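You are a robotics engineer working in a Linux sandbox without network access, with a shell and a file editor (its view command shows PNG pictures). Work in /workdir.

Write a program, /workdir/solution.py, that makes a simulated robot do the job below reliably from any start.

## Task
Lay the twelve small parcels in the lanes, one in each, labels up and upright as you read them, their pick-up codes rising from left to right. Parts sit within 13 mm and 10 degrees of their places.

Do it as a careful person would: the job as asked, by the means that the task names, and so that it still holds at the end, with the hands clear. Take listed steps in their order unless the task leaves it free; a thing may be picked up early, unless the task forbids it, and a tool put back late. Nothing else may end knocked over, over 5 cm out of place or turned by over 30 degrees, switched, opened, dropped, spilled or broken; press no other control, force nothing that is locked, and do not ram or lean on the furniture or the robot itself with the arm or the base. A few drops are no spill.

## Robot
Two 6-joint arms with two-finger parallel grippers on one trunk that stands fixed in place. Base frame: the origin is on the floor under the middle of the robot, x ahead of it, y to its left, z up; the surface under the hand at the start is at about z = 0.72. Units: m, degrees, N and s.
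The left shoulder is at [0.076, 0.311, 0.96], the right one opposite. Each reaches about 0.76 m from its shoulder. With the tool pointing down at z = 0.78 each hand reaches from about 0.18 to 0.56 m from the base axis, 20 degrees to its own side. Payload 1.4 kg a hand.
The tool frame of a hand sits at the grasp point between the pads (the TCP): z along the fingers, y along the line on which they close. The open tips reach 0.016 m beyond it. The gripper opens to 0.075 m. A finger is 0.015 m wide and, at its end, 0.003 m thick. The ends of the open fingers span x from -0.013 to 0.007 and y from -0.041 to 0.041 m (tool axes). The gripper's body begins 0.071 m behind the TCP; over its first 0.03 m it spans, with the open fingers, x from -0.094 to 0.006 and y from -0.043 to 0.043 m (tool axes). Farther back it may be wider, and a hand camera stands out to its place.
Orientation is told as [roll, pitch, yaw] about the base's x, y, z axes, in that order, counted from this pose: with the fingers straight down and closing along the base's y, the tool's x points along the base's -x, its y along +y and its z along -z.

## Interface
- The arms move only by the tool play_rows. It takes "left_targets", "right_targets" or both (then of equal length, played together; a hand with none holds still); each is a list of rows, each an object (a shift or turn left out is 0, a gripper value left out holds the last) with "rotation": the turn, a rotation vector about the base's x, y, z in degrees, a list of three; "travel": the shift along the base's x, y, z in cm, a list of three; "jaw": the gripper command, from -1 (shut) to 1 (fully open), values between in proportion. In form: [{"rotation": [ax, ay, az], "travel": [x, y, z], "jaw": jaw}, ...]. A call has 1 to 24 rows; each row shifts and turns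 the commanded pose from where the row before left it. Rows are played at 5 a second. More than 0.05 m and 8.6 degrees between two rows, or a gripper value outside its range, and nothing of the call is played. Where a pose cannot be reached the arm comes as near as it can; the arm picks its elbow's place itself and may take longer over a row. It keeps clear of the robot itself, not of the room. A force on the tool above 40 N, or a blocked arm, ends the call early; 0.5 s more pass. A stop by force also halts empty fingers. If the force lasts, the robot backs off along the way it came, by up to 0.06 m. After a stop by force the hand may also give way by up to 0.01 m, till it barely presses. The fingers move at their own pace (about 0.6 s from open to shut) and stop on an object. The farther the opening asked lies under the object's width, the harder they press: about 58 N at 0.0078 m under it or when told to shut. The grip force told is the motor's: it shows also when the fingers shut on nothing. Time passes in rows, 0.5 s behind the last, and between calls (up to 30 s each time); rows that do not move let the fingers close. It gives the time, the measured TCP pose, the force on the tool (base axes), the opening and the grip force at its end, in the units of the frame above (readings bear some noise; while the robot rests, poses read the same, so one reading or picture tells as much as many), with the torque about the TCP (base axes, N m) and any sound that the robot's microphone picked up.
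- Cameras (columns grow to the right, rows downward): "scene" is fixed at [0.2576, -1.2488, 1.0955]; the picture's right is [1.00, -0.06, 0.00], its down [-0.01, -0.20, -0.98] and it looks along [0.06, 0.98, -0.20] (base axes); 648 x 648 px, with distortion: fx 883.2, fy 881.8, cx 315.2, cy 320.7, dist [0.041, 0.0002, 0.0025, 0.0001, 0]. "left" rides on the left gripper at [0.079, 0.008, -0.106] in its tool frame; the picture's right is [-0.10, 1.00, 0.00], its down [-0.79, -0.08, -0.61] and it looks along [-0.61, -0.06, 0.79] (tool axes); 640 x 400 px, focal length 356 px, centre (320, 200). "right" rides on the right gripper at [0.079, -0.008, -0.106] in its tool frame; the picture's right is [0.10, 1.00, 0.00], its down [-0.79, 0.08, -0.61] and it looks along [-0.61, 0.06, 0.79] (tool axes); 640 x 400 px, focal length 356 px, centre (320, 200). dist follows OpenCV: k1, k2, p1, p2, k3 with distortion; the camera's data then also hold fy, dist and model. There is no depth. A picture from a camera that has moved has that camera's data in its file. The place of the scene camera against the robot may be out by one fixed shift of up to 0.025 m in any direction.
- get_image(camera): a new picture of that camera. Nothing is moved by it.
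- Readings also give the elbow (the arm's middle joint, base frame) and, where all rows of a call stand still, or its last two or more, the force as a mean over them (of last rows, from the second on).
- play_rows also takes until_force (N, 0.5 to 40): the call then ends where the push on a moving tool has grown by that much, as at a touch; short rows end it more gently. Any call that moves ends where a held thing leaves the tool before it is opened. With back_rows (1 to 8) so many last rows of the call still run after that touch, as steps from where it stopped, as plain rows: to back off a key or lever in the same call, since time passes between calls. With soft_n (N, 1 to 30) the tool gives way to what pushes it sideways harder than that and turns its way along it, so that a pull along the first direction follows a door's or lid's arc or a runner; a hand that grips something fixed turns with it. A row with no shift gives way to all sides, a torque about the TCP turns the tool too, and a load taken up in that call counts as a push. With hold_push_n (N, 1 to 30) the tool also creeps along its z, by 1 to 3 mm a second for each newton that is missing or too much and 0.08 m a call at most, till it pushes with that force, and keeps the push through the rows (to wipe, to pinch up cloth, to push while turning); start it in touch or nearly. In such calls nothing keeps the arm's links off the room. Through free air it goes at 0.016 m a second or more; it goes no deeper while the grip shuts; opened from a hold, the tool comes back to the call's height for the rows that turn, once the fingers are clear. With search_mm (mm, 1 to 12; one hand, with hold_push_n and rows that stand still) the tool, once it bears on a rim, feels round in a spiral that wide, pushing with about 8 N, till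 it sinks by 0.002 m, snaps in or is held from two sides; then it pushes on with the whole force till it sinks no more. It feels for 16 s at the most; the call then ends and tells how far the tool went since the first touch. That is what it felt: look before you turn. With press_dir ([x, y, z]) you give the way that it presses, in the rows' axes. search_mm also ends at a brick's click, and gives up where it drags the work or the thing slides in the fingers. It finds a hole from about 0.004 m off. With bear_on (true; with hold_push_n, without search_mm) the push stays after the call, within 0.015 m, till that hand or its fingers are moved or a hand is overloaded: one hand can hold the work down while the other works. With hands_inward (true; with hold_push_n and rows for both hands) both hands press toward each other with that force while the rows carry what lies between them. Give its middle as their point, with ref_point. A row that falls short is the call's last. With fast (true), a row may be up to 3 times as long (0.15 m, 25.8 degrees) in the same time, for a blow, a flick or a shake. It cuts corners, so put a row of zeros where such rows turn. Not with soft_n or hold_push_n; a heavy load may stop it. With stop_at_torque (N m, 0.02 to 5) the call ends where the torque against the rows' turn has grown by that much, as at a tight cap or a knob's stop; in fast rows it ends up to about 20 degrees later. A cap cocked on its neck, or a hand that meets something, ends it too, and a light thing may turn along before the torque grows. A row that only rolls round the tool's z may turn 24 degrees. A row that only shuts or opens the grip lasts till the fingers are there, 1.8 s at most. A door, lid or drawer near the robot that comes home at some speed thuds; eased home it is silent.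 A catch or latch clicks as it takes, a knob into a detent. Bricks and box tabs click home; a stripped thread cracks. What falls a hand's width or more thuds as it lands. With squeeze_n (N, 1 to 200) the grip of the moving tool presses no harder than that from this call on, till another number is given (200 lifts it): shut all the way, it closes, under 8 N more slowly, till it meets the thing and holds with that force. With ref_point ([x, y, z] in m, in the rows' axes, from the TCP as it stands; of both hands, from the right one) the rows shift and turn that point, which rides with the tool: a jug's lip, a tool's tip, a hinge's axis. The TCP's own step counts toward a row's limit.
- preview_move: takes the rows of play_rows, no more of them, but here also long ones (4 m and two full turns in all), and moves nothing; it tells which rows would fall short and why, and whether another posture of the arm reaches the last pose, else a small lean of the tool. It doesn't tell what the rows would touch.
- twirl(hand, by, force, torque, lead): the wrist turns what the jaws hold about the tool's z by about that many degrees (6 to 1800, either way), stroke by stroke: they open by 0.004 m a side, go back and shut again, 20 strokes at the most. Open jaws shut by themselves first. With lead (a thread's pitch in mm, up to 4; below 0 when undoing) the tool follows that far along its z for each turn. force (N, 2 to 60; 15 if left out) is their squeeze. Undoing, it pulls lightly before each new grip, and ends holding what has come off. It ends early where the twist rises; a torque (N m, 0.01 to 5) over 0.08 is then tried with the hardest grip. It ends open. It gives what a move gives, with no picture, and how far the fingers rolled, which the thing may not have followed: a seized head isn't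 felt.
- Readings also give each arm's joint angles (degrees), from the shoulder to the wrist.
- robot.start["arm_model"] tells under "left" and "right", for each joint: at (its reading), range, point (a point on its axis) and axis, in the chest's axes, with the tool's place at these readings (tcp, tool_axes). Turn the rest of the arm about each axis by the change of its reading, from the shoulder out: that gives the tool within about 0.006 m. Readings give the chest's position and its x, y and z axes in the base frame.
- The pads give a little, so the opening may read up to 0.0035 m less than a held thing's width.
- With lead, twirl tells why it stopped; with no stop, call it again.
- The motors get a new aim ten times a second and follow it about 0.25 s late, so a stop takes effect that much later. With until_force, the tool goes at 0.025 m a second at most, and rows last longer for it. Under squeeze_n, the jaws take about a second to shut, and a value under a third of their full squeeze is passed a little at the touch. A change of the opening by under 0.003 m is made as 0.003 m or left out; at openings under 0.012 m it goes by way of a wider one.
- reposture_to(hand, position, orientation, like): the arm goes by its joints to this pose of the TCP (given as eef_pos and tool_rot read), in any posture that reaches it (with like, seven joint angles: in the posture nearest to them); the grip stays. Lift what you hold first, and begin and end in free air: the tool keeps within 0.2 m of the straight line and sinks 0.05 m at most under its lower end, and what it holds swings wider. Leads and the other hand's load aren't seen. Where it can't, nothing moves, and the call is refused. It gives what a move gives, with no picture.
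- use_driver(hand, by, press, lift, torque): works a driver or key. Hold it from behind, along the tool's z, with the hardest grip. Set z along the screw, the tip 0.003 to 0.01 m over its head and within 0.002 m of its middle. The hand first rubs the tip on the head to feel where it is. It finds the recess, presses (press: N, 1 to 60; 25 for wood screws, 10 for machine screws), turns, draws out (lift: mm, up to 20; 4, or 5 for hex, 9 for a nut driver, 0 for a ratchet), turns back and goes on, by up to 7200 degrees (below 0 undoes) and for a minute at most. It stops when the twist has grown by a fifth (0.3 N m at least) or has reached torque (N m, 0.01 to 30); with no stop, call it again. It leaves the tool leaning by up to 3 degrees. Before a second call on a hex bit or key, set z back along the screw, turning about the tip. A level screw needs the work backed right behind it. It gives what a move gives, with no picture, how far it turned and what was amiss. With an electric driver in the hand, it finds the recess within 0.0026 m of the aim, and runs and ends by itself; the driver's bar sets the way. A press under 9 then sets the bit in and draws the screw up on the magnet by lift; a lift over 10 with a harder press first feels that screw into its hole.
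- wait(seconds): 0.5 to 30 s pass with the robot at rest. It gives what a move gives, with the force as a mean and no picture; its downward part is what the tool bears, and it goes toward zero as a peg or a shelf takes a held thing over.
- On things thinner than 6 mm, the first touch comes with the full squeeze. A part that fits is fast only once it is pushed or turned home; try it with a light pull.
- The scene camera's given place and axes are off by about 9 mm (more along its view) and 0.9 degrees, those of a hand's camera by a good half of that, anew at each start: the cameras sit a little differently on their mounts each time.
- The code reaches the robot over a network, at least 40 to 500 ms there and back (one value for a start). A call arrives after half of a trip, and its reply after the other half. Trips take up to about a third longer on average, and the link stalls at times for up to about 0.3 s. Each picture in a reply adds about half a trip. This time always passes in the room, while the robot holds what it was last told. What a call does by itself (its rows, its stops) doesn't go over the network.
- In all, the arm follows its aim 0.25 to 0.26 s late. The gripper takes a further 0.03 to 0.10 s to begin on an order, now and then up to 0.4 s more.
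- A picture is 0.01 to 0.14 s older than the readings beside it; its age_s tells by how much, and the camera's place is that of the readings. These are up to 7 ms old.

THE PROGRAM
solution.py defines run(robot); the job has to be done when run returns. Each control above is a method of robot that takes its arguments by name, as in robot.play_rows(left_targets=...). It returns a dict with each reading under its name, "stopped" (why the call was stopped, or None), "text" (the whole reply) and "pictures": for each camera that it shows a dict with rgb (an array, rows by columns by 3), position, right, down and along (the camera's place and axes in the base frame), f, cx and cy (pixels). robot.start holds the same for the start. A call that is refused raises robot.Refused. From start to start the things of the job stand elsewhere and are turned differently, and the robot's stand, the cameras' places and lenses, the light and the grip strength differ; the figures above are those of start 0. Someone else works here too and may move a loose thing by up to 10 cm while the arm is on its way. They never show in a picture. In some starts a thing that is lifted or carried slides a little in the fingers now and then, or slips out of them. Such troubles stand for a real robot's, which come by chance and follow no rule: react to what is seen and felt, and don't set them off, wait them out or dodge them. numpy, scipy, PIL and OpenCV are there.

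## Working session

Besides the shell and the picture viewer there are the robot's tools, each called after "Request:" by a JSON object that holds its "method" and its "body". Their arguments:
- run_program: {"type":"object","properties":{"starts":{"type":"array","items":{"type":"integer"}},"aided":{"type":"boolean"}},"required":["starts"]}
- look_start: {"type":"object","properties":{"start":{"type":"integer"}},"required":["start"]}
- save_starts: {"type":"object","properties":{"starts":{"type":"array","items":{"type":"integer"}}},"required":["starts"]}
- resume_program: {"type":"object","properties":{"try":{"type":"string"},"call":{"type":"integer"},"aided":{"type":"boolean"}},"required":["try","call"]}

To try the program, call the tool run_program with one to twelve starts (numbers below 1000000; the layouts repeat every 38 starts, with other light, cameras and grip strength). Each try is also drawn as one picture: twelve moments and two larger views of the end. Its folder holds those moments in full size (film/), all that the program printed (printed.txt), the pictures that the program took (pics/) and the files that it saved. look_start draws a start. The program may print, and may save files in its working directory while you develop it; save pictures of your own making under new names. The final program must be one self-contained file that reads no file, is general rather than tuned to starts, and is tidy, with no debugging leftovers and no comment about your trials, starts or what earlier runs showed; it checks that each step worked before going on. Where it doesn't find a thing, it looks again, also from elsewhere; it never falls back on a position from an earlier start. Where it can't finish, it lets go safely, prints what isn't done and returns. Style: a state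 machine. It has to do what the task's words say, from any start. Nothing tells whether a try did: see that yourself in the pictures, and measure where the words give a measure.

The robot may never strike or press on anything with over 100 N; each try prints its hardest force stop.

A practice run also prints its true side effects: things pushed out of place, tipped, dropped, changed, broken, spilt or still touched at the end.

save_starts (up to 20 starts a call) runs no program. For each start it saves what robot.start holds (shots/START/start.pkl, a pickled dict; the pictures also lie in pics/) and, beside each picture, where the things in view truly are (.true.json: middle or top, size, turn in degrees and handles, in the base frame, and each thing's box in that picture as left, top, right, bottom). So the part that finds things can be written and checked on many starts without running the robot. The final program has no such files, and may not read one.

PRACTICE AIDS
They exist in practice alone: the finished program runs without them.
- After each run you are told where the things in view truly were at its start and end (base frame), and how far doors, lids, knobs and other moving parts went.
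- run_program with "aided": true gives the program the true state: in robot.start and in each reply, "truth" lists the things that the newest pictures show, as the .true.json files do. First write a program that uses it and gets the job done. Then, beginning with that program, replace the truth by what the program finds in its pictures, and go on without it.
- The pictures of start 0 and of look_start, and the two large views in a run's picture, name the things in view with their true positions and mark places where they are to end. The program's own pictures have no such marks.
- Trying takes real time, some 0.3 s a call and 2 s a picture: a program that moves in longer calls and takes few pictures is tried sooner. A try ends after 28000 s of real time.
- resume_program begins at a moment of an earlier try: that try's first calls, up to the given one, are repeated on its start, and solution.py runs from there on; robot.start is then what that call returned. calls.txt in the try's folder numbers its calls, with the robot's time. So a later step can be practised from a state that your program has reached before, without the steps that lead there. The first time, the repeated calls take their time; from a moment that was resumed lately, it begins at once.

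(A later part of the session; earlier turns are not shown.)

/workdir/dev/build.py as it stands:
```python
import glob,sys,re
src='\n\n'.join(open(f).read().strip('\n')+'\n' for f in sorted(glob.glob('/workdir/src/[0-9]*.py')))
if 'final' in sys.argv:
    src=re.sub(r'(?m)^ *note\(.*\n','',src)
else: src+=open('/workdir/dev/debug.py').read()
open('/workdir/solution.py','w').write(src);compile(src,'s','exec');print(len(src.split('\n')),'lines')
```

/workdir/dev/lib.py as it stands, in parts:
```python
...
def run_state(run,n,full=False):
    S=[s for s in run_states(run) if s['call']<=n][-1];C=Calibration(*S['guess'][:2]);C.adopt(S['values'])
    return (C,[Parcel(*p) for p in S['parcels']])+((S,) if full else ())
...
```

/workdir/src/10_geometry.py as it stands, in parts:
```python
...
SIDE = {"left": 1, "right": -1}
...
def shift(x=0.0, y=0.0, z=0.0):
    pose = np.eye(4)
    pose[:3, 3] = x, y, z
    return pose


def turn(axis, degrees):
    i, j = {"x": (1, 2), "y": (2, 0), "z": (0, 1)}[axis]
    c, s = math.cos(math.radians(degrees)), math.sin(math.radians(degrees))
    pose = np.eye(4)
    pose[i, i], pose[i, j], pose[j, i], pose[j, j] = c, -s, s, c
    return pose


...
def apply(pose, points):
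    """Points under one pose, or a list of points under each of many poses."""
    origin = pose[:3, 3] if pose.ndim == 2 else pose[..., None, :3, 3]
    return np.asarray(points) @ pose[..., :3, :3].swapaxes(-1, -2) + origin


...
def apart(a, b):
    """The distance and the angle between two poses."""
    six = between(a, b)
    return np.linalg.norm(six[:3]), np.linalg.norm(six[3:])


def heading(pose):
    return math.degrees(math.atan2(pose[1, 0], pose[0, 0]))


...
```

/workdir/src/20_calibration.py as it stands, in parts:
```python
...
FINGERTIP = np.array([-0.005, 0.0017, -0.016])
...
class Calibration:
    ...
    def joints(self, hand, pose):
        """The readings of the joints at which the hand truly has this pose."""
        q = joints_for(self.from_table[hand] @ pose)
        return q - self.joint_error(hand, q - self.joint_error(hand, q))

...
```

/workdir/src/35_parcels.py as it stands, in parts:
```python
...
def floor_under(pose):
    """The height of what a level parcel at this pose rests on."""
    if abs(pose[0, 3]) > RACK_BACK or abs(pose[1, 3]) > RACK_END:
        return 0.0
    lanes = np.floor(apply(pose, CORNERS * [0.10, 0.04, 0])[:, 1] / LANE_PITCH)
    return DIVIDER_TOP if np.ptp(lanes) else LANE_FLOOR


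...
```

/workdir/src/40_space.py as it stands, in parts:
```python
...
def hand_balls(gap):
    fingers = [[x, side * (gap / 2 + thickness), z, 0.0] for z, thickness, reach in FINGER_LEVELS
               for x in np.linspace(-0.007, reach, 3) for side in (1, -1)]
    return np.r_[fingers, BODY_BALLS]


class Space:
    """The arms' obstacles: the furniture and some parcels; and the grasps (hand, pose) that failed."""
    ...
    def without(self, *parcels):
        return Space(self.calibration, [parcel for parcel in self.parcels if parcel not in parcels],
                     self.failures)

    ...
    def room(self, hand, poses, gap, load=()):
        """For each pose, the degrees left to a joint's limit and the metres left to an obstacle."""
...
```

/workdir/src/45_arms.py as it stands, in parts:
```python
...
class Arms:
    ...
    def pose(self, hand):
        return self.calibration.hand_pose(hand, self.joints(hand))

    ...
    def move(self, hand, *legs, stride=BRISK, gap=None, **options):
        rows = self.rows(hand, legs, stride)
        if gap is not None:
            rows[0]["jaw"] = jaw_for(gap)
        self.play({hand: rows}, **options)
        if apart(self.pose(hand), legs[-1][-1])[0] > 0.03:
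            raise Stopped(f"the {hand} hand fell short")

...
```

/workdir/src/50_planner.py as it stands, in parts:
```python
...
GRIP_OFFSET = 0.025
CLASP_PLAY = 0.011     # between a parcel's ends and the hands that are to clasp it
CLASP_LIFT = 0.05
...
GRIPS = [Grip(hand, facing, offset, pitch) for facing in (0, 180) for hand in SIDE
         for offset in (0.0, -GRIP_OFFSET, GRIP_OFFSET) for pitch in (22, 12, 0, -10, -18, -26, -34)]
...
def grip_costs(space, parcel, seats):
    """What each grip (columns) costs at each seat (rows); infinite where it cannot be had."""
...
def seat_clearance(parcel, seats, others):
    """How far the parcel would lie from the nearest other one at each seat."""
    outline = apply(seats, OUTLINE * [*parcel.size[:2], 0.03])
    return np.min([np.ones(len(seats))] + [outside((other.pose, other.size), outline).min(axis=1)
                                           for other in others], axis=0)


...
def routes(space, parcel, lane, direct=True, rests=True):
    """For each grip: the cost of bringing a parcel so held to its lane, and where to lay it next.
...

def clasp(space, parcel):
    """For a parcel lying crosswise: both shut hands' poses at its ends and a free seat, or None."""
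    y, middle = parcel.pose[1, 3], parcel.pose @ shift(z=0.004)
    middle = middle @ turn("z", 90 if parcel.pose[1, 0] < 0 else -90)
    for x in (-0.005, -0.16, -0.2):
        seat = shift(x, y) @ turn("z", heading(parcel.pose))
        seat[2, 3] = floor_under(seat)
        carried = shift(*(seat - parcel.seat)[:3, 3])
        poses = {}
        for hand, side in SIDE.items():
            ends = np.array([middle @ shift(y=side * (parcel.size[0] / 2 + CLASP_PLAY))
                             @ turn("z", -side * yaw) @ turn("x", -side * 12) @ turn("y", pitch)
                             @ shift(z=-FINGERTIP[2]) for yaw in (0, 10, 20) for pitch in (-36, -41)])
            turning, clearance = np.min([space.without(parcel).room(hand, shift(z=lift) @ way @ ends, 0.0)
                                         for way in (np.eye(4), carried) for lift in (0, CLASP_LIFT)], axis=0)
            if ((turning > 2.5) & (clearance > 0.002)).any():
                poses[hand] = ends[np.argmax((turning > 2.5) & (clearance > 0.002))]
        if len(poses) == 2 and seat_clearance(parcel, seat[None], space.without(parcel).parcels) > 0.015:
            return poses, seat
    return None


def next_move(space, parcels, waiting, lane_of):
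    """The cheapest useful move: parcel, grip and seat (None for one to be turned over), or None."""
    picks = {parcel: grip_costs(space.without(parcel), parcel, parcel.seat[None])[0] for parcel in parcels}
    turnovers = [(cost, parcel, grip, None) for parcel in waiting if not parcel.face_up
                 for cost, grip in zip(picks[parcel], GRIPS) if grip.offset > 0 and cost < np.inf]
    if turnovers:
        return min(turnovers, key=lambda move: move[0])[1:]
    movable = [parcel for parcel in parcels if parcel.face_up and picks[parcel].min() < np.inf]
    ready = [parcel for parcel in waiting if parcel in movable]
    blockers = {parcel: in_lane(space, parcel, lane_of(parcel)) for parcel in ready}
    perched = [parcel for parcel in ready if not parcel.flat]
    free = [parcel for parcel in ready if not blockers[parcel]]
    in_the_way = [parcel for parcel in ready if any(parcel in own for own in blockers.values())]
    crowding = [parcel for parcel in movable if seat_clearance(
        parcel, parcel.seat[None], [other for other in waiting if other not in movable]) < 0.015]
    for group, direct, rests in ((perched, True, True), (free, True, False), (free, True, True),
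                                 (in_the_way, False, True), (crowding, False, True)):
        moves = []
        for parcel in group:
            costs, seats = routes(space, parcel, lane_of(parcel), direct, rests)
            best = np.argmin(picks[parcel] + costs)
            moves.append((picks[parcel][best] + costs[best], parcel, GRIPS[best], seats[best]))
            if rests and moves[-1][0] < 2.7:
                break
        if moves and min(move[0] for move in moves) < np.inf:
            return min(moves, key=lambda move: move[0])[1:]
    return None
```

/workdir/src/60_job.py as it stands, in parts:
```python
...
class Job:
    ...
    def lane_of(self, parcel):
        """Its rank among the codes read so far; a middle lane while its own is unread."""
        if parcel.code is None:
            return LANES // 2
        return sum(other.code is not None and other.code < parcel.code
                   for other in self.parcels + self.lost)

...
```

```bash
    def calibrate(self, views):
        self.calibrated = self.arms.calibration.fit(views + self.first_views)
        note(self, 'calibration', self.calibrated, self.arms.calibration.values)
        for view in views:
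            view.hide_gripper(self.arms.calibration.mount(view.hand), 6)
        return self.calibrated

    def look_at(self, hand, parcel, yaw):
        """Takes a picture of a lying parcel; returns it, or None if the hand cannot."""
        pose = self.space().viewpoint(hand, parcel.mark, yaw, distance=0.21 if parcel.face_up else 0.28)
        if pose is None:
            return None
        self.go(hand, pose, WIDEST)
        return self.arms.look(hand)

    def look_closer(self, parcel):
        """Two more pictures of a parcel, by the hand on its side."""
        hand = "left" if parcel.pose[1, 3] > self.arms.calibration.base[1, 3] else "right"
        views = [self.look_at(hand, parcel, yaw) for yaw in (-25, 25)]
        self.park(hand)
        return [view for view in views if view is not None]

    def follow(self, view):
        """Brings the chosen parcel's pose up to date; tells whether the view shows it."""
        parcel = self.parcel
        if not parcel.face_up:
            pose, _, share = fit_box({view: brown(view)}, parcel.pose, parcel.size, 0.0001)
            note(self, 'box', share, relative(parcel.pose, pose) * MM)
            if share > 0.55:
                parcel.pose = pose
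            return share > 0.55
        label = follow_label(view, parcel.code, parcel.pose @ parcel.label)
        note(self, 'label', label is not None and relative(parcel.pose @ parcel.label, label) * MM)
        if label is not None:
            parcel.locate(label, trust=0.5)
        return label is not None

    def sight(self):
        """Looks for the chosen parcel from where the hand is and, failing that, from elsewhere."""
        hand = self.grip.hand
        if self.follow(self.arms.look(hand)):
            return True
        view = self.look_at(hand, self.parcel, heading(self.arms.pose(hand)))
        return view is not None and self.follow(view)

    def review_hold(self):
        """Looks at the label between the fingers, as the parcel may have slid."""
        hand, parcel = self.grip.hand, self.parcel
        view, mount = self.arms.look(hand), self.arms.calibration.mount(hand)
        view.hide_gripper(mount, 0, fingers=())
        here = view.pose @ inverse(mount)
        expected = here @ self.hold @ parcel.label
        label = held_label(view, parcel.code, expected)
        note(self, 'held', label is not None and relative(expected, label) * MM, self.arms.gap(hand))
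        if label is not None and (apart(expected, label) > np.array([0.003, 3.5])).any():
            self.hold = squared(inverse(here) @ label @ inverse(parcel.label))

    # -- grasps and releases --

    def stance(self):
        """Aims at the chosen parcel; returns the pose above the grasp and the opening for it."""
        hand, parcel, grip = self.grip.hand, self.parcel, self.grip.over_seat(self.parcel)
        self.aim, gap = (hand, parcel.seat @ grip), parcel.size[1] + 2 * LEAST_PLAY
        spare = self.space().without(parcel).room(hand, self.aim[1][None], gap)[1][0] - 0.002
        return parcel.seat @ shift(z=HOVER - grip[2, 3]) @ grip, gap + 2 * np.clip(spare, 0, 0.005)

    def release_pose(self):
        """The hand's pose that lays the held parcel level on its seat, or as nearly as the arm can."""
        tilted = np.array([self.lying() @ turn("y", tilt) for tilt in sorted(range(-30, 31, 3), key=abs)])
        bottoms = apply(tilted, CORNERS * self.parcel.size)[..., 2].min(axis=1)
        tilted[:, 2, 3] += self.seat[2, 3] + 0.001 - bottoms
        poses = tilted @ inverse(self.hold)
        turning, clearance = Space(self.arms.calibration, []).room(self.grip.hand, poses, self.parcel.size[1])
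        return poses[np.argmax((turning > 1) & (clearance > -0.004))]

    def lying(self):
        """The held parcel's pose once it is on its seat."""
        return self.seat @ shift(z=self.parcel.size[2] / 2) @ turn("x", 0 if self.hold[2, 2] > 0 else 180)

    def let_go(self):
        """Opens the fingers just enough; where something keeps them from it, a little higher."""
        arms, hand, width = self.arms, self.grip.hand, self.parcel.size[1]
        for _ in range(3):
            arms.set_gap(hand, width + 2 * LEAST_PLAY)
            if arms.gap(hand) > width + LEAST_PLAY:
                return True
            note(self, 'jam', arms.gap(hand), width)
            arms.set_gap(hand, 0.0)
            arms.move(hand, [shift(z=0.004) @ arms.pose(hand)], stride=SLOW)
        return False

    # -- states --

    def orient(self):
        """Finds the rack roughly."""
        self.arms.calibration = Calibration()
        for x, pitch in ((0.27, 0), (0.33, 0), (0.27, 15), (0.36, -12)):
            self.arms.play({hand: self.arms.rows(hand, [line(
                self.arms.pose(hand), shift(x, 0.28 * side, 0.28) @ turn("y", pitch))], BRISK)
                for hand, side in SIDE.items()})
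            views = [self.arms.look(hand) for hand in SIDE]
            rack = locate_rack(views)
            if rack is not None:
                self.first_views += views
                self.arms.calibration = Calibration(*rack)
                return State.SURVEY
        return State.FINISH

    def survey(self):
        """Finds all parcels; while some are missing it looks again, from other places."""
        known = {parcel.code: parcel for parcel in self.parcels + self.lost if parcel.code}
        self.parcel, self.aim, self.blocked, views, labels = None, None, [], [], []
        for attempt in range(3):
            fresh = self.sweep(0.02 * ((self.visits[State.SURVEY] + attempt) % 3 - 1))
            if not self.calibrated and not self.calibrate(fresh):
                return State.ORIENT
            views += fresh
            labels += labels_at(fresh, LOW_LABELS)
            self.parcels = find_parcels(views, labels, known)
            if len(self.parcels) < LANES:
                labels += labels_at(fresh, HIGH_LABELS)
                self.parcels = find_parcels(views, labels, known)
            closer = [view for parcel in self.parcels if parcel.sightings == 1 and parcel.code not in known
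                      for view in self.look_closer(parcel)]
            if closer:
                views += closer
                labels += labels_at(closer, LOW_LABELS)
                self.parcels = find_parcels(views, labels, known)
            note(self, 'parcels', self.parcels)
            if len(self.parcels) == LANES:
                break
        missing = [parcel for parcel in known.values() if parcel not in self.parcels]
        self.lost, self.surveyed = missing[:LANES - len(self.parcels)], True
        return State.CHOOSE

    def choose(self):
        """Picks the next move; parcels that keep giving trouble are left for last."""
        self.aim = None
        for patience in (2, 6):
            waiting = [parcel for parcel in self.parcels
                       if not self.in_place(parcel) and self.setbacks(parcel) < patience]
            for self.parcel in waiting:
                if self.parcel.pose[0, 3] > RACK_BACK and clasp(self.space(), self.parcel):
                    return State.LIFT_OUT
            move = next_move(self.space(), self.parcels, waiting, self.lane_of)
            if move is not None:
                self.parcel, self.grip, self.seat = move
                note(self, 'move', self.parcel.code, self.parcel.pose[:3, 3], round(heading(self.parcel.pose)), self.grip, self.seat is not None and (self.seat[:3, 3].round(3), round(heading(self.seat))))
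                return State.INSPECT
        return State.FINISH if self.surveyed else State.SURVEY

    def lift_out(self):
        """Clasps a parcel that lies too near the wall for a grip, and brings it forward."""
        arms, parcel = self.arms, self.parcel
        poses, seat = clasp(self.space(), parcel)
        self.aim, self.surveyed = ("right", poses["right"]), False
        self.go_both({hand: shift(z=CLASP_LIFT) @ pose for hand, pose in poses.items()}, 0.0)
        for hand, pose in poses.items():
            arms.settle(hand, shift(z=CLASP_LIFT) @ pose, FOR_GRASP)
            if arms.feel_way(hand, pose, FOR_GRASP) > 0.008:
                return State.RECOVER
        path = [parcel.seat, shift(z=CLASP_LIFT) @ parcel.seat, shift(z=CLASP_LIFT) @ seat, seat]
        arms.carry_between(parcel.pose[:3, 3], np.array(path)[:, :3, 3])
        note(self, 'clasped', [between(poses[hand], arms.pose(hand)) * MM for hand in SIDE], arms.reading['text'])
        for hand, side in SIDE.items():
            aside = shift(y=side * CLASP_PLAY) @ arms.pose(hand)
            arms.move(hand, [aside], line(aside, raised(aside)), stride=SLOW)
        return State.SURVEY

    def inspect(self):
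        """Looks at the parcel from right above it, as it may have been moved."""
        hand, parcel, before = self.grip.hand, self.parcel, self.parcel.pose
        misplaced = not self.in_place(parcel)
        self.park(other_hand(hand))
        above, gap = self.stance()
        self.go(hand, self.space().vantage(hand, above, parcel.mark, gap), gap)
        if not self.sight():
            self.failures.append(self.aim)
            return State.SURVEY
        changed = (abs(relative(before, parcel.pose)) > [0.01, 0.006, 0.006, 6, 8, 4]).any()
        return State.CHOOSE if changed or (misplaced and self.in_place(parcel)) else State.PICK_UP

    def pick_up(self):
        arms, hand, parcel = self.arms, self.grip.hand, self.parcel
        above, gap = self.stance()
        self.surveyed, grasp = False, self.aim[1]
        if is_low(arms.pose(hand)) or apart(arms.pose(hand), above)[0] < 0.02:
            arms.move(hand, [above], stride=2 * SLOW)
        else:
            self.go(hand, above, gap)
        arms.settle(hand, above, FOR_GRASP)
        if arms.feel_way(hand, grasp, FOR_GRASP) > 0.008:
            return State.RECOVER
        arms.set_gap(hand, 0.0)
        note(self, 'shut', relative(grasp, arms.pose(hand)) * MM, arms.gap(hand), arms.reading[hand + '_gripper_force'])
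        if not self.holds(hand):
            return State.RECOVER
        parcel.size[1] = arms.gap(hand) + PAD_GIVE
        self.aim, self.hold = None, squared(inverse(arms.pose(hand)) @ parcel.pose)
        arms.move(hand, line(grasp, raised(shift(z=0.03) @ grasp)), stride=2 * SLOW)
        if not self.holds(hand):
            return State.RECOVER
        return State.SET_DOWN if parcel.face_up else State.HAND_OVER

    def hand_over(self):
        """Turns a parcel label up: the other hand takes it by the opposite face."""
        arms, parcel, giver = self.arms, self.parcel, self.grip.hand
        taker = other_hand(giver)
        taking = Grip(taker, 0, -GRIP_OFFSET, -18)
        poses = meeting(self.space(), parcel, self.grip, taking)
        if poses is None:
            return State.RECOVER
        self.go(giver, poses[0])
        self.go(taker, poses[1] @ shift(z=STAND_OFF), WIDEST)
        if not self.holds(giver):
            return State.RECOVER
        parcel.pose = arms.pose(giver) @ self.hold
        labels = spot_labels(arms.look(taker), parcel.pose @ shift(z=parcel.size[2] / 2), (0.18, 0.12))
        note(self, 'read', [(l, c, relative(parcel.pose @ parcel.label, p) * MM) for l, c, p in labels])
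        if labels:
            _, parcel.code, label = max(labels, key=lambda found: found[0])
            parcel.pose = label @ inverse(parcel.label)
            self.hold = squared(inverse(arms.pose(giver)) @ parcel.pose)
        facing = 0 if parcel.pose[:3, 0] @ poses[1][:3, 0] > 0 else 180
        taking = Grip(taker, facing, taking.offset, taking.pitch)
        grasp = parcel.pose @ shift(z=-parcel.size[2] / 2) @ taking.over_seat(parcel)
        note(self, 'grasp', between(poses[1], grasp) * MM)
        near = grasp @ shift(z=0.045)
        arms.move(taker, line(arms.pose(taker), near), stride=SLOW)
        arms.settle(taker, near, FOR_GRASP)
        if arms.feel_way(taker, grasp, FOR_GRASP) > 0.008:
            return State.RECOVER
        arms.set_gap(taker, 0.0)
        note(self, 'taken', between(grasp, arms.pose(taker)) * MM, arms.gap(taker), arms.gap(giver))
        if not self.holds(taker):
            return State.RECOVER
        self.grip, self.hold = taking, squared(inverse(arms.pose(taker)) @ parcel.pose)
        self.withdraw(giver)
        self.park(giver)
        return State.ROUTE

    def route(self):
        """Finds a seat for the parcel in hand."""
        direct = self.parcel.code is not None and self.hold[2, 2] > 0
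        costs, seats = routes(self.space(), self.parcel, self.lane_of(self.parcel), direct)
        index = GRIPS.index(self.grip)
        self.seat = seats[index]
        note(self, 'onward', costs[index], self.seat[:3, 3], heading(self.seat))
        return State.SET_DOWN if costs[index] < np.inf else State.FINISH

    def set_down(self):
        arms, hand, parcel = self.arms, self.grip.hand, self.parcel
        self.aim = hand, self.release_pose()
        self.go(hand, raised(self.aim[1]))
        if not self.holds(hand):
            return State.RECOVER
        if parcel.code is not None and self.hold[2, 2] > 0:
            self.review_hold()
        release = self.release_pose()
        above = shift(z=0.018) @ release
        arms.move(hand, line(arms.pose(hand), raised(release)), line(raised(release), above),
                  stride=1.5 * SLOW)
        arms.settle(hand, above, FOR_RELEASE)
        short = arms.feel_way(hand, release, FOR_GRASP)
        note(self, 'down', between(release, arms.pose(hand)) * MM, arms.reading[hand + '_contact_force'])
        if short > 0.012 or not self.holds(hand) or not self.let_go():
            self.blocked.append(Parcel(self.lying(), parcel.size, parcel.carton))
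            return State.RECOVER
        parcel.pose, self.hold, self.aim = self.lying(), None, None
        return State.CHECK

    def check(self):
        """Lifts the open hand off the parcel and sees where it has come to lie."""
        hand, here = self.grip.hand, self.arms.pose(self.grip.hand)
        above = raised(here, self.seat[2, 3] + HOVER)
        vantage = self.space().vantage(hand, above, self.parcel.mark, self.arms.gap(hand))
        self.arms.move(hand, line(here, above), line(above, vantage), stride=1.5 * SLOW)
        unknown = self.blocked or (self.parcel.face_up and self.parcel.code is None)
        return State.SURVEY if unknown or not self.sight() else State.CHOOSE

    def recover(self):
        """Frees the empty hands; a parcel that is still held is laid down elsewhere."""
        arms = self.arms
        if self.aim is not None:
            self.failures.append(self.aim)
        if self.hold is not None and not self.holds(self.grip.hand):
            self.hold = None
        self.aim, self.surveyed = None, False
        empty = [hand for hand in SIDE if self.hold is None or hand != self.grip.hand]
        for hand in empty:
            here = arms.pose(hand)
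            if here[2, 2] < 0.5:
                self.withdraw(hand)
                continue
            if arms.reading[hand + "_gripper_force"] > 2 and arms.gap(hand) > PEERING_GAP:
                arms.set_gap(hand, arms.gap(hand) + 2 * LEAST_PLAY)
            if is_low(here):
                arms.move(hand, line(here, raised(here)), stride=SLOW)
        for hand in empty:
            self.park(hand)
        if self.hold is not None:
            return State.ROUTE
        return State.SURVEY if self.calibrated else State.ORIENT

    def finish(self):
        """Lays down what is still held, clears the hands away and tells what is left undone."""
        if self.hold is not None:
            hand, here = self.grip.hand, self.arms.pose(self.grip.hand)
            with contextlib.suppress(Stopped, self.arms.robot.Refused):
                self.arms.feel_way(hand, shift(z=LEAST_GRASP - here[2, 3]) @ here, FOR_GRASP)
                self.let_go()
            self.parcel.pose, self.hold = self.arms.pose(hand) @ self.hold, None
        for hand in SIDE:
            with contextlib.suppress(Stopped, self.arms.robot.Refused):
                self.park(hand)
        undone = ["".join(map(str, parcel.code or "unread")) for parcel in self.parcels
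                  if not self.in_place(parcel)]
        if undone:
            print("Not in place:", ", ".join(undone))
        if len(self.parcels) < LANES:
            print(f"{LANES - len(self.parcels)} of the parcels were not found.")
        elif not undone:
            print("All parcels lie in their lanes.")


def other_hand(hand):
    return "left" if hand == "right" else "right"


def squared(hold):
    """A parcel's pose in the hand once the fingers have centred it and turned it square."""
    across = np.array([0.0, np.sign(hold[1, 1]), 0.0])
    along = hold[:3, 0] * [1, 0, 1] / math.hypot(hold[0, 0], hold[2, 0])
    pose = shift(hold[0, 3], 0, hold[2, 3])
    pose[:3, :3] = np.c_[along, across, np.cross(along, across)]
    return pose


def run(robot):
    Job(robot).run()
E
python - <<'E'
def sub(path, old, new):
    s=open(path).read(); assert s.count(old)==1,(path,old,s.count(old)); open(path,'w').write(s.replace(old,new))
p='/workdir/src/45_arms.py'
sub(p,'''    def set_gap(self''','''    def carry_between(self, middle, path):
        """Presses both hands toward a point between them and takes it along a path of points."""
        to_base = inverse(self.calibration.base)[:3, :3]
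        rows = [{}] * 6
        for step in np.diff(path, axis=0):
            count = math.ceil(np.linalg.norm(step) / (path_length(path) / 15))
            rows += [{"travel": (100 * to_base @ step / count).tolist()}] * count
        self.play({hand: rows for hand in SIDE}, hands_inward=True, hold_push_n=CLASP,
                  ref_point=(to_base @ (middle - self.pose("right")[:3, 3])).tolist())

    def set_gap(self''')
sub(p,'''(path_length(path) / 15))''','''length * 15)''')
sub(p,'''        rows = [{}] * 6
        for step in np.diff(path, axis=0):
''','''        rows, steps = [{}] * 6, np.diff(path, axis=0)
        length = np.linalg.norm(steps, axis=1).sum()
        for step in steps:
''')
sub(p,'SQUEEZE, TOUCH = 25.0, 20.0   # newtons','SQUEEZE, TOUCH, CLASP = 25.0, 20.0, 8.0   # newtons')
open(p,'a').write('''

def is_low(pose):
    return pose[2, 3] < CARRY_HEIGHT - 0.02
''')
p='/workdir/dev/debug.py'
sub(p,'(p.pose, p.size, p.carton, p.code) for','(p.pose, p.size.copy(), p.carton, p.code, p.slant) for')
sub(p,"'HAND_OVER', 'RECOVER')","'HAND_OVER', 'RECOVER', 'LIFT_OUT')")
E
cd /workdir && python dev/build.py && cat > dev/t_plan.py <<'E'
import sys; sys.path.insert(0,'/workdir/dev')
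from lib import *
for k in map(int,sys.argv[1:]):
    vals,guess,sl=pickle.load(open(f'/workdir/runs/007_start{k}/cal.pkl','rb'));C=Calibration(*guess[:2]);C.adopt(vals)
    P=[Parcel(*p) for p in pickle.load(open(f'runs/007_start{k}/parcels.pkl','rb'))];t=time.time()
    print('start',k,C.values[:2]);S=Space(C,P)
    for p in P:
        if p.pose[0,3]>RACK_BACK:
            r=clasp(S,p);print('  clasp',r and [(h,T[:3,3],C.joints(h,T)) for h,T in r[0].items()],r and r[1][:3,3])
            if r: p.pose=r[1]@shift(z=p.size[2]/2)
    S=Space(C,P)
    for p,c in zip(sorted([p for p in P if p.code is None],key=lambda p:p.size[2]),[(7,1,0,2),(7,2,0,8)]):
        c0=grip_costs(S.without(p),p,p.seat[None])[0];c0[[g.offset<=0 for g in GRIPS]]=np.inf;g=GRIPS[c0.argmin()]
        tk=Grip('left' if g.hand=='right' else 'right',0,-GRIP_OFFSET,-18);m=meeting(S.without(p),p,g,tk)
        p.code=c;p.pose=levelled(p.pose)
        c1=[routes(S,p,5)[0][GRIPS.index(Grip(tk.hand,f,tk.offset,tk.pitch))] for f in (0,180)]
        print('  flip',g,c0.min().round(2),m and m[0][:3,3],np.round(c1,1))
    order=sorted(P,key=lambda p:p.code);log=[]
    for step in range(40):
        todo=[p for p in order if apart(p.seat,lane_seat(order.index(p)))[0]>.005 or abs(heading(p.pose))>5]
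        if not todo: break
        S=Space(C,P);mv=next_move(S,P,todo,order.index)
        if mv is None: print('  STUCK',[p.code for p in todo]);break
        p,g,n=mv;cs=[grip_costs(S.without(p),p,s[None])[0][GRIPS.index(g)] for s in (p.seat,n)];p.pose=n@shift(z=p.size[2]/2)
        log.append('%s %s%d/%+d/%d>%s %.1f %.1f'%(''.join(map(str,p.code)),g.hand[0],g.facing,g.offset*1e3,g.pitch,'L%d'%round(5.5-n[1,3]/.072) if n[2,3]>0 else '(%.2f %.2f %d)'%(*n[:2,3],heading(n)),*cs))
    print('  ',len(log),'t %.0f'%(time.time()-t),' | '.join(log))
E
python dev/t_plan.py 35 28 0 4 15 19 > tmp/p1.txt & python dev/t_plan.py 20 21 22 26 32 33 > tmp/p2.txt; wait; cat tmp/p1.txt; grep -v '|' tmp/p2.txt; grep '|' tmp/p2.txt | cut -c1-14
```

```text
1864 lines
start 35 [0.46 0.05]
  clasp None None
  flip Grip(hand='left', facing=180, offset=0.025, pitch=0) 0.64 [-0.08 -0.11  0.27] [2.4 2.5]
  flip Grip(hand='left', facing=0, offset=0.025, pitch=0) 0.64 [-0.08 -0.11  0.27] [2.3 3.6]
   40 t 133 7146 l0/+0/-18>L6 0.6 0.6 | 7304 r0/+0/-26>L9 0.6 0.6 | 7120 l0/+0/-10>L5 0.5 0.6 | 7012 l0/+25/-18>L0 2.0 0.8 | 7035 l180/+0/0>(-0.17 0.43 105) 0.5 0.5 | 7035 l0/+0/-18>L2 0.5 0.6 | 7053 r0/+0/12>(-0.19 0.10 -45) 0.6 0.6 | 7053 l0/+0/-10>L3 0.5 0.7 | 7102 l180/+0/12>(-0.17 0.19 90) 0.6 0.6 | 7102 l0/+0/-10>L4 0.5 0.6 | 7208 r0/+0/12>(-0.15 -0.14 75) 0.6 0.6 | 7208 r0/+0/-10>L7 0.5 0.5 | 7280 l0/+0/12>(-0.23 0.12 75) 0.6 0.6 | 7280 r0/+0/-10>L8 0.5 0.6 | 7340 r180/+0/0>(-0.15 -0.29 75) 0.5 0.5 | 7340 r0/+0/-18>L10 0.5 0.6 | 7415 l0/+0/12>(-0.19 -0.02 59) 0.6 0.6 | 7415 r0/+0/-18>L11 0.5 0.6 | 7280 r0/+0/-10>(-0.15 -0.19 90) 0.6 0.5 | 7280 r0/+0/-10>L8 0.5 0.6 | 7280 r0/+0/-10>(-0.15 -0.19 90) 0.6 0.5 | 7280 r0/+0/-10>L8 0.5 0.6 | 7280 r0/+0/-10>(-0.15 -0.19 90) 0.6 0.5 | 7280 r0/+0/-10>L8 0.5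 0.6 | 7280 r0/+0/-10>(-0.15 -0.19 90) 0.6 0.5 | 7280 r0/+0/-10>L8 0.5 0.6 | 7280 r0/+0/-10>(-0.15 -0.19 90) 0.6 0.5 | 7280 r0/+0/-10>L8 0.5 0.6 | 7280 r0/+0/-10>(-0.15 -0.19 90) 0.6 0.5 | 7280 r0/+0/-10>L8 0.5 0.6 | 7280 r0/+0/-10>(-0.15 -0.19 90) 0.6 0.5 | 7280 r0/+0/-10>L8 0.5 0.6 | 7280 r0/+0/-10>(-0.15 -0.19 90) 0.6 0.5 | 7280 r0/+0/-10>L8 0.5 0.6 | 7280 r0/+0/-10>(-0.15 -0.19 90) 0.6 0.5 | 7280 r0/+0/-10>L8 0.5 0.6 | 7280 r0/+0/-10>(-0.15 -0.19 90) 0.6 0.5 | 7280 r0/+0/-10>L8 0.5 0.6 | 7280 r0/+0/-10>(-0.15 -0.19 90) 0.6 0.5 | 7280 r0/+0/-10>L8 0.5 0.6
start 28 [ 0.48 -0.05]
  flip Grip(hand='left', facing=180, offset=0.025, pitch=0) 0.64 [-0.06 -0.02  0.27] [2.  2.1]
  flip Grip(hand='right', facing=0, offset=0.025, pitch=0) 0.64 [-0.04  0.08  0.25] [2.2 3.5]
   20 t 62 7304 r0/+0/-18>L9 0.6 0.6 | 7146 l0/+0/-34>L6 0.7 0.7 | 7120 l0/+25/-26>L5 0.8 0.8 | 7102 r0/-25/-18>L4 1.0 0.7 | 7012 r0/+0/-10>(-0.17 0.19 0) 0.5 0.5 | 7012 l0/+0/-10>L0 0.5 0.7 | 7035 l180/+0/12>(-0.17 0.14 59) 0.6 0.6 | 7035 l0/+0/-18>L2 0.5 0.6 | 7021 r0/+0/-18>(-0.17 0.10 45) 0.6 0.5 | 7021 l0/+0/-18>L1 0.5 0.6 | 7053 r180/+0/0>(-0.15 0.12 -90) 0.5 0.5 | 7053 l0/+0/-18>L3 0.5 0.6 | 7208 r0/+0/12>(-0.15 -0.14 75) 0.6 0.6 | 7208 r0/+0/-18>L7 0.5 0.5 | 7280 l0/+0/0>(-0.17 0.22 59) 0.6 0.5 | 7280 r0/+0/-18>L8 0.5 0.6 | 7340 r180/+0/12>(-0.19 -0.29 59) 0.6 0.6 | 7340 r0/+0/-18>L10 0.5 0.6 | 7415 r180/+0/0>(-0.17 -0.07 105) 0.5 0.5 | 7415 r0/+0/-10>L11 0.5 0.6
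start 0 [0.57 0.04]
  flip Grip(hand='left', facing=0, offset=0.025, pitch=0) 0.64 [-0.02 -0.14  0.21] [4. 4.]
  flip Grip(hand='left', facing=180, offset=0.025, pitch=-10) 0.64 [-0.02 -0.14  0.21] [1.9 2.3]
   19 t 58 7415 r0/+0/-18>L11 0.5 0.6 | 7102 l0/+0/-18>L4 0.5 0.6 | 7012 l0/+0/-26>L0 0.6 0.6 | 7146 l0/+0/-34>L6 0.7 0.7 | 7021 r0/+0/-18>(-0.17 0.00 0) 0.6 0.5 | 7021 l0/+0/-18>L1 0.5 0.6 | 7035 l180/+0/0>(-0.19 0.10 45) 0.5 0.5 | 7035 l0/+0/-18>L2 0.5 0.6 | 7053 r180/+0/-10>(-0.15 0.02 -90) 0.5 0.5 | 7053 l0/+0/-18>L3 0.5 0.5 | 7208 r180/+0/0>(-0.15 -0.12 105) 0.5 0.5 | 7208 r0/+0/-26>L7 0.6 0.6 | 7280 l0/+0/0>(-0.17 0.07 0) 0.5 0.5 | 7280 r0/+0/-18>L8 0.5 0.6 | 7304 l0/+0/-26>(-0.17 -0.10 0) 0.6 0.6 | 7304 r0/+0/-18>L9 0.5 0.6 | 7120 l0/+0/-26>L5 0.6 0.6 | 7340 r180/+0/0>(-0.19 -0.34 75) 0.5 0.5 | 7340 r0/+0/-18>L10 0.5 0.6
start 4 [ 0.49 -0.05]
  flip Grip(hand='left', facing=0, offset=0.025, pitch=0) 0.64 [-0.04  0.01  0.25] [2.2 2.3]
  flip Grip(hand='left', facing=180, offset=0.025, pitch=-10) 0.64 [-0.02  0.07  0.23] [1.8 2.1]
   19 t 59 7340 r0/+0/-18>L10 0.5 0.6 | 7304 r0/+0/-18>L9 0.6 0.6 | 7415 r0/+0/-10>L11 0.7 0.6 | 7146 l0/+0/-34>L6 0.7 0.7 | 7035 l0/+25/-18>L2 1.9 0.9 | 7012 r0/+0/0>(-0.17 0.02 0) 0.5 0.5 | 7012 l0/+0/-18>L0 0.5 0.6 | 7021 r0/+0/-18>(-0.17 0.07 0) 0.6 0.5 | 7021 l0/+0/-18>L1 0.5 0.6 | 7053 r0/+0/0>(-0.17 0.02 0) 0.5 0.5 | 7053 l0/+0/-10>L3 0.5 0.5 | 7102 l0/+0/12>(-0.17 0.17 0) 0.6 0.6 | 7102 l0/+0/-10>L4 0.5 0.6 | 7120 l180/+0/0>(-0.19 0.41 90) 0.5 0.5 | 7120 l0/+0/-18>L5 0.5 0.6 | 7208 r180/+0/0>(-0.15 -0.10 105) 0.5 0.5 | 7208 r0/+0/-18>L7 0.5 0.5 | 7280 l0/+0/0>(-0.17 0.22 59) 0.5 0.5 | 7280 r0/+0/-18>L8 0.5 0.6
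start 15 [0.57 0.05]
  flip Grip(hand='left', facing=0, offset=0.025, pitch=0) 0.64 [-0.02 -0.14  0.15] [3.3 4.6]
  flip Grip(hand='left', facing=0, offset=0.025, pitch=-10) 0.64 [-0.02 -0.14  0.15] [1.9 2.2]
   19 t 53 7208 r0/+0/-26>L7 0.6 0.6 | 7102 l0/+0/-18>L4 0.5 0.6 | 7012 l0/+0/-26>L0 0.6 0.6 | 7146 l0/+0/-34>L6 0.7 0.7 | 7021 r0/+0/-18>(-0.17 -0.10 0) 0.6 0.5 | 7021 l0/+0/-18>L1 0.5 0.6 | 7035 l180/+0/0>(-0.17 0.14 59) 0.5 0.5 | 7035 l0/+0/-18>L2 0.5 0.6 | 7053 r180/+0/0>(-0.15 -0.14 -90) 0.5 0.5 | 7053 l0/+0/-18>L3 0.5 0.5 | 7280 l0/+0/0>(-0.21 0.10 14) 0.5 0.5 | 7280 r0/+0/-18>L8 0.5 0.6 | 7304 l0/+0/-18>(-0.17 -0.10 0) 0.6 0.5 | 7304 r0/+0/-18>L9 0.5 0.6 | 7120 l0/+0/-18>L5 0.7 0.8 | 7340 r180/+0/0>(-0.15 -0.31 75) 0.5 0.5 | 7340 r0/+0/-18>L10 0.5 0.6 | 7415 l180/+0/0>(-0.17 -0.05 59) 0.5 0.5 | 7415 r0/+0/-18>L11 0.5 0.6
start 19 [0.53 0.05]
  flip Grip(hand='left', facing=0, offset=0.025, pitch=0) 0.64 [-0.02 -0.11  0.21] [2.9 4.2]
  flip Grip(hand='left', facing=180, offset=0.025, pitch=0) 0.64 [-0.02 -0.11  0.21] [1.7 1.9]
   18 t 52 7102 l0/+0/-10>L4 0.5 0.6 | 7012 l0/+0/-18>L0 0.5 0.6 | 7415 r0/+0/-10>L11 0.5 0.7 | 7146 l0/+0/-26>L6 0.6 0.6 | 7304 r0/-25/-34>L9 0.8 0.8 | 7120 l0/+0/-10>L5 0.5 0.6 | 7021 r0/+0/-18>(-0.17 -0.02 0) 0.6 0.5 | 7021 l0/+0/-18>L1 0.5 0.6 | 7035 l180/+0/0>(-0.17 0.10 59) 0.5 0.5 | 7035 l0/+0/-18>L2 0.5 0.6 | 7053 r180/+0/-10>(-0.15 0.02 -90) 0.5 0.5 | 7053 l0/+0/-18>L3 0.5 0.5 | 7208 l180/+0/-10>(-0.15 -0.12 75) 0.5 0.5 | 7208 r0/+0/-18>L7 0.5 0.5 | 7280 l0/+0/0>(-0.17 0.05 0) 0.5 0.5 | 7280 r0/+0/-10>L8 0.5 0.6 | 7340 r180/+0/0>(-0.15 -0.29 75) 0.5 0.5 | 7340 r0/+0/-18>L10 0.5 0.6
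start 20 [ 0.58 -0.05]
  flip Grip(hand='left', facing=0, offset=0.025, pitch=0) 0.64 [-0.02 -0.01  0.15] [2.1 2.4]
  flip Grip(hand='right', facing=180, offset=0.025, pitch=0) 0.64 [-0.04  0.08  0.15] [2.1 3.4]
start 21 [0.52 0.04]
  flip Grip(hand='left', facing=180, offset=0.025, pitch=0) 0.64 [-0.02 -0.11  0.25] [2.5 3.9]
  flip Grip(hand='left', facing=0, offset=0.025, pitch=0) 0.64 [-0.02 -0.11  0.25] [1.8 1.8]
start 22 [ 0.62 -0.05]
  flip Grip(hand='left', facing=0, offset=0.025, pitch=0) 0.64 [-0.06 -0.02  0.19] [2.4 2.4]
  flip Grip(hand='right', facing=0, offset=0.025, pitch=0) 0.64 [-0.06  0.08  0.15] [2.2 2.5]
start 26 [0.57 0.14]
  flip Grip(hand='left', facing=0, offset=0.025, pitch=0) 0.64 [-0.02 -0.17  0.19] [ 5.3 21.2]
  flip Grip(hand='left', facing=0, offset=0.025, pitch=0) 0.64 [-0.02 -0.17  0.19] [1.8 2.3]
start 32 [0.53 0.14]
  flip Grip(hand='left', facing=0, offset=0.025, pitch=0) 0.64 [-0.02 -0.17  0.23] [2.7 2.8]
  flip Grip(hand='left', facing=180, offset=0.025, pitch=0) 0.64 [-0.02 -0.17  0.23] [1.8 2.1]
start 33 [0.62 0.1 ]
  flip Grip(hand='left', facing=180, offset=0.025, pitch=0) 0.64 [-0.06 -0.17  0.17] [21. 21.]
  flip Grip(hand='left', facing=0, offset=0.025, pitch=0) 0.64 [-0.06 -0.17  0.17] [2.2 4.1]
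   20 t 61 741
   18 t 57 720
   17 t 48 720
   18 t 54 710
   16 t 48 741
   21 t 63 741
```

```bash
cd /workdir && python - <<'E'
import sys; sys.path.insert(0,'/workdir/dev')
from lib import *
C,P=run_state('010_start35',89);S=Space(C,P);parcel=[p for p in P if p.pose[0,3]>.07][0]
middle = parcel.pose @ shift(z=0.004) @ turn("z", 90 if parcel.pose[1, 0] < 0 else -90);print(middle)
for hand,side in SIDE.items():
  for yaw in (0,10,20,30):
    for pitch in (-30,-36,-41,-46):
        T=middle @ shift(y=side * (parcel.size[0] / 2 + CLASP_PLAY))@ turn("z", -side * yaw) @ turn("x", -side * 12) @ turn("y", pitch)@ shift(z=-FINGERTIP[2])
        Ts=np.array([T,shift(z=.05)@T,shift(-.1,0,.02)@T]);t,c=S.without(parcel).room(hand,Ts,0.)
        B=hand_balls(0.);pts=apply(T,B[:,:3])
        print(hand,yaw,pitch,t.round(0),(c*1e3).round(0),C.joints(hand,T).round(0),'maxx %.0f minz %.0f'%((pts[:,0]+B[:,3]).max()*1e3,(pts[-2,2]-B[-2,3])*1e3))
E
```

```text
[[ 1.    0.    0.    0.1 ]
 [-0.    1.    0.   -0.16]
 [ 0.    0.    1.    0.02]
 [ 0.    0.    0.    1.  ]]
left 0 -30 [33. 30. 67.] [-19. -19.  18.] [-35.  67.  55.  24.   8.  38.] maxx 147 minz 63
left 0 -36 [44. 42. 72.] [-8. -8. 17.] [-36.  63.  66.  12.  12.  38.] maxx 136 minz 48
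left 0 -41 [51. 50. 68.] [ 2.  2. 11.] [-37.  61.  73.   3.  15.  38.] maxx 126 minz 36
left 0 -46 [57. 56. 63.] [ 3. 12. -2.] [-38.  59.  79.  -5.  19.  38.] maxx 116 minz 23
left 10 -30 [33. 30. 68.] [-26. -26.  18.] [-34.  67.  55.  23.   2.  28.] maxx 154 minz 63
left 10 -36 [45. 43. 74.] [-15. -15.  17.] [-35.  62.  67.  10.   5.  29.] maxx 143 minz 48
left 10 -41 [53. 52. 72.] [-6. -6. 13.] [-35.  60.  75.   0.   8.  29.] maxx 134 minz 36
left 10 -46 [59. 59. 68.] [3. 4. 1.] [-36.  58.  81.  -9.  11.  29.] maxx 124 minz 23
left 20 -30 [30. 27. 67.] [-33. -33.  18.] [-33.  68.  52.  24.  -4.  19.] maxx 161 minz 63
left 20 -36 [44. 42. 74.] [-21. -21.  17.] [-33.  63.  66.  10.  -2.  19.] maxx 149 minz 48
left 20 -41 [53. 52. 72.] [-12. -12.  16.] [-34.  60.  75.  -1.  -0.  20.] maxx 140 minz 36
left 20 -46 [60. 60. 66.] [-3. -3.  3.] [-34.  58.  82. -11.   2.  20.] maxx 131 minz 23
left 30 -30 [26. 22. 66.] [-41. -41.  18.] [-32.  71.  48.  28. -10.   9.] maxx 169 minz 63
left 30 -36 [41. 39. 73.] [-30. -30.  17.] [-32.  64.  63.  12.  -9.  10.] maxx 158 minz 48
left 30 -41 [51. 50. 72.] [-20. -20.  16.] [-32.  61.  73.   1.  -8.  11.] maxx 148 minz 36
left 30 -46 [59. 58. 66.] [-11. -11.   3.] [-32.  59.  81. -10.  -7.  12.] maxx 139 minz 23
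right 0 -30 [70. 69. 52.] [-22. -22.  18.] [ 11.  48.  93.   5.   5. -11.] maxx 146 minz 63
right 0 -36 [73. 75. 46.] [-7. -7. 17.] [ 11.  45. 102.  -6.   3. -12.] maxx 135 minz 48
right 0 -41 [67. 69. 41.] [ 2.  2. 17.] [ 12.  44. 108. -16.   1. -13.] maxx 126 minz 36
right 0 -46 [62. 63. 36.] [ 3. 12. 10.] [ 12.  44. 113. -26.  -1. -13.] maxx 116 minz 23
right 10 -30 [69. 67. 54.] [-30. -30.  18.] [ 9. 49. 91.  8. 11. -1.] maxx 153 minz 63
right 10 -36 [72. 76. 47.] [-15. -15.  17.] [ 10.  46. 100.  -4.  10.  -3.] maxx 143 minz 48
right 10 -41 [69. 70. 42.] [-5. -5. 17.] [ 10.  45. 106. -14.   9.  -4.] maxx 133 minz 36
right 10 -46 [63. 64. 37.] [3. 4. 9.] [ 10.  44. 112. -24.   8.  -4.] maxx 124 minz 23
right 20 -30 [65. 63. 57.] [-39. -39.  18.] [ 8. 51. 87. 12. 16.  9.] maxx 161 minz 63
right 20 -36 [70. 71. 50.] [-21. -21.  17.] [ 8. 48. 96. -0. 17.  7.] maxx 149 minz 48
right 20 -41 [71. 71. 44.] [-12. -12.  17.] [  8.  46. 103. -10.  17.   6.] maxx 140 minz 36
right 20 -46 [66. 67. 39.] [-3. -3.  9.] [  8.  45. 109. -21.  17.   4.] maxx 131 minz 23
right 30 -30 [60. 58. 60.] [-51. -51.  18.] [ 7. 53. 82. 18. 21. 19.] maxx 169 minz 63
right 30 -36 [65. 65. 53.] [-31. -31.  17.] [ 7. 50. 92.  6. 23. 17.] maxx 157 minz 48
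right 30 -41 [64. 64. 48.] [-20. -20.  17.] [ 6. 48. 98. -4. 24. 16.] maxx 148 minz 36
right 30 -46 [63. 63. 42.] [-10. -10.  13.] [  6.  47. 104. -14.  25.  14.] maxx 138 minz 23
```

```bash
cd /workdir && cat >> dev/ed.py <<'E'
def sub(path, old, new):
    path='/workdir/src/'+[f for f in __import__('os').listdir('/workdir/src') if f.startswith(str(path))][0]
    s=open(path).read(); assert s.count(old)==1,(path,old,s.count(old)); open(path,'w').write(s.replace(old,new))
def cut(path, start, end, new):
    path='/workdir/src/'+[f for f in __import__('os').listdir('/workdir/src') if f.startswith(str(path))][0]
    s=open(path).read(); a=s.index(start); b=s.index(end,a) if end else len(s); open(path,'w').write(s[:a]+new+s[b:])
E
python - <<'E'
exec(open('/workdir/dev/ed.py').read())
cut(50,'def clasp','def next_move','''def clasp(space, parcel):
    """For a parcel lying crosswise: both shut hands' poses at its ends and a free seat, or None."""
    space = space.without(parcel)
    middle = parcel.pose @ shift(z=0.006) @ turn("z", 90 if parcel.pose[1, 0] < 0 else -90)
    for x in (-0.005, -0.16, -0.2):
        seat = shift(x, parcel.pose[1, 3]) @ turn("z", heading(parcel.pose))
        seat[2, 3] = floor_under(seat)
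        carried, poses = shift(*(seat - parcel.seat)[:3, 3]), {}
        for hand, side in SIDE.items():
            ends = np.array([middle @ shift(y=side * (parcel.size[0] / 2 + CLASP_PLAY))
                             @ turn("z", side * yaw) @ turn("x", -side * 12) @ turn("y", pitch)
                             @ shift(z=-FINGERTIP[2]) for yaw in (0, 8) for pitch in (-41, -44)])
            turning, clearance = np.minimum(space.room(hand, ends, 0.0),
                                            space.room(hand, carried @ ends, 0.0))
            fits = (turning > 2.5) & (clearance > 0.002)
            if fits.any():
                poses[hand] = ends[np.argmax(fits)]
        if len(poses) == 2 and seat_clearance(parcel, seat[None], space.parcels) > 0.015:
            return poses, seat
    return None


''')
cut(50,'def next_move','    turnovers','''def pick_costs(space, parcel):
    return grip_costs(space.without(parcel), parcel, parcel.seat[None])[0]


def next_move(space, parcels, waiting, lane_of):
    """The cheapest useful move: parcel, grip and seat (None for one to be turned over), or None."""
    picks = {parcel: pick_costs(space, parcel) for parcel in parcels}
''')
cut(50,'    crowding =','    for group','''    crowding = [parcel for parcel in movable for stuck in waiting
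                if picks[stuck].min() == np.inf and apart(parcel.pose, stuck.pose)[0] < 0.2
                and pick_costs(space.without(parcel), stuck).min() < np.inf]
''')
E
python dev/build.py; python dev/t_plan.py 35 | cut -c1-420
```

```text
1869 lines
start 35 [0.46 0.05]
  clasp [('left', array([ 0.09, -0.1 ,  0.03]), array([-39.12,  62.6 ,  70.58,   3.92,  23.87,  44.82])), ('right', array([ 0.09, -0.24,  0.03]), array([ 11.83,  44.92, 109.1 , -21.37,  -0.03, -12.65]))] [-0.01 -0.16  0.02]
  flip Grip(hand='left', facing=180, offset=0.025, pitch=0) 0.64 [-0.08 -0.11  0.27] [2.4 2.5]
  flip Grip(hand='left', facing=0, offset=0.025, pitch=0) 0.64 [-0.08 -0.11  0.27] [2.3 3.6]
   20 t 60 7021 r0/+0/-10>L7 0.7 0.6 | 7146 l0/+0/-18>L6 0.6 0.6 | 7021 l0/+0/-18>L1 0.6 0.6 | 7304 r0/+0/-26>L9 0.6 0.6 | 7120 l0/+0/-10>L5 0.5 0.6 | 7012 l0/+25/-18>L0 2.0 0.8 | 7035 l180/+0/0>(-0.17 0.43 105) 0.5 0.5 | 7035 l0/+0/-18>L2 0.5 0.6 | 7053 r0/+0/12>(-0.19 0.10 -45) 0.6 0.6 | 7053 l0/+0/-10>L3 0.5 0.7 | 7102 l180/+0/12>(-0.17 0.19 90) 0.6 0.6 | 7102 l0/+0/-10>L4 0.5 0.6 | 7208 r0/+0/12>(-0.15 -0.14 75) 
```

```bash
cd /workdir && python - <<'E'
exec(open('/workdir/dev/ed.py').read())
cut(50,'    for group, direct','    return None','''    for group, direct, rests in ((perched, True, True), (free, True, False), (free, True, True),
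                                 (in_the_way, False, True), (crowding, False, True)):
        moves = []
        for parcel in group:
            costs, seats = routes(space, parcel, lane_of(parcel), direct, rests)
            best = np.argmin(picks[parcel] + costs)
            moves.append((picks[parcel][best] + costs[best], parcel, GRIPS[best], seats[best]))
            if rests and moves[-1][0] < EASY_DETOUR:
                break
        if moves and min(move[0] for move in moves) < (np.inf if rests else EASY_MOVE):
            return min(moves, key=lambda move: move[0])[1:]
''')
sub(50,'CLASP_PLAY = 0.011 ','EASY_MOVE, EASY_DETOUR = 2.0, 2.7   # costs below which nothing better is sought\nCLASP_PLAY = 0.011 ')
E
sed -n '/^def next_move/,$p' src/50_planner.py; python dev/build.py
```

```text
def next_move(space, parcels, waiting, lane_of):
    """The cheapest useful move: parcel, grip and seat (None for one to be turned over), or None."""
    picks = {parcel: pick_costs(space, parcel) for parcel in parcels}
    turnovers = [(cost, parcel, grip, None) for parcel in waiting if not parcel.face_up
                 for cost, grip in zip(picks[parcel], GRIPS) if grip.offset > 0 and cost < np.inf]
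    if turnovers:
        return min(turnovers, key=lambda move: move[0])[1:]
    movable = [parcel for parcel in parcels if parcel.face_up and picks[parcel].min() < np.inf]
    ready = [parcel for parcel in waiting if parcel in movable]
    blockers = {parcel: in_lane(space, parcel, lane_of(parcel)) for parcel in ready}
    perched = [parcel for parcel in ready if not parcel.flat]
    free = [parcel for parcel in ready if not blockers[parcel]]
    in_the_way = [parcel for parcel in ready if any(parcel in own for own in blockers.values())]
    crowding = [parcel for parcel in movable for stuck in waiting
                if picks[stuck].min() == np.inf and apart(parcel.pose, stuck.pose)[0] < 0.2
                and pick_costs(space.without(parcel), stuck).min() < np.inf]
    for group, direct, rests in ((perched, True, True), (free, True, False), (free, True, True),
                                 (in_the_way, False, True), (crowding, False, True)):
        moves = []
        for parcel in group:
            costs, seats = routes(space, parcel, lane_of(parcel), direct, rests)
            best = np.argmin(picks[parcel] + costs)
            moves.append((picks[parcel][best] + costs[best], parcel, GRIPS[best], seats[best]))
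            if rests and moves[-1][0] < EASY_DETOUR:
                break
        if moves and min(move[0] for move in moves) < (np.inf if rests else EASY_MOVE):
            return min(moves, key=lambda move: move[0])[1:]
    return None
1870 lines
```

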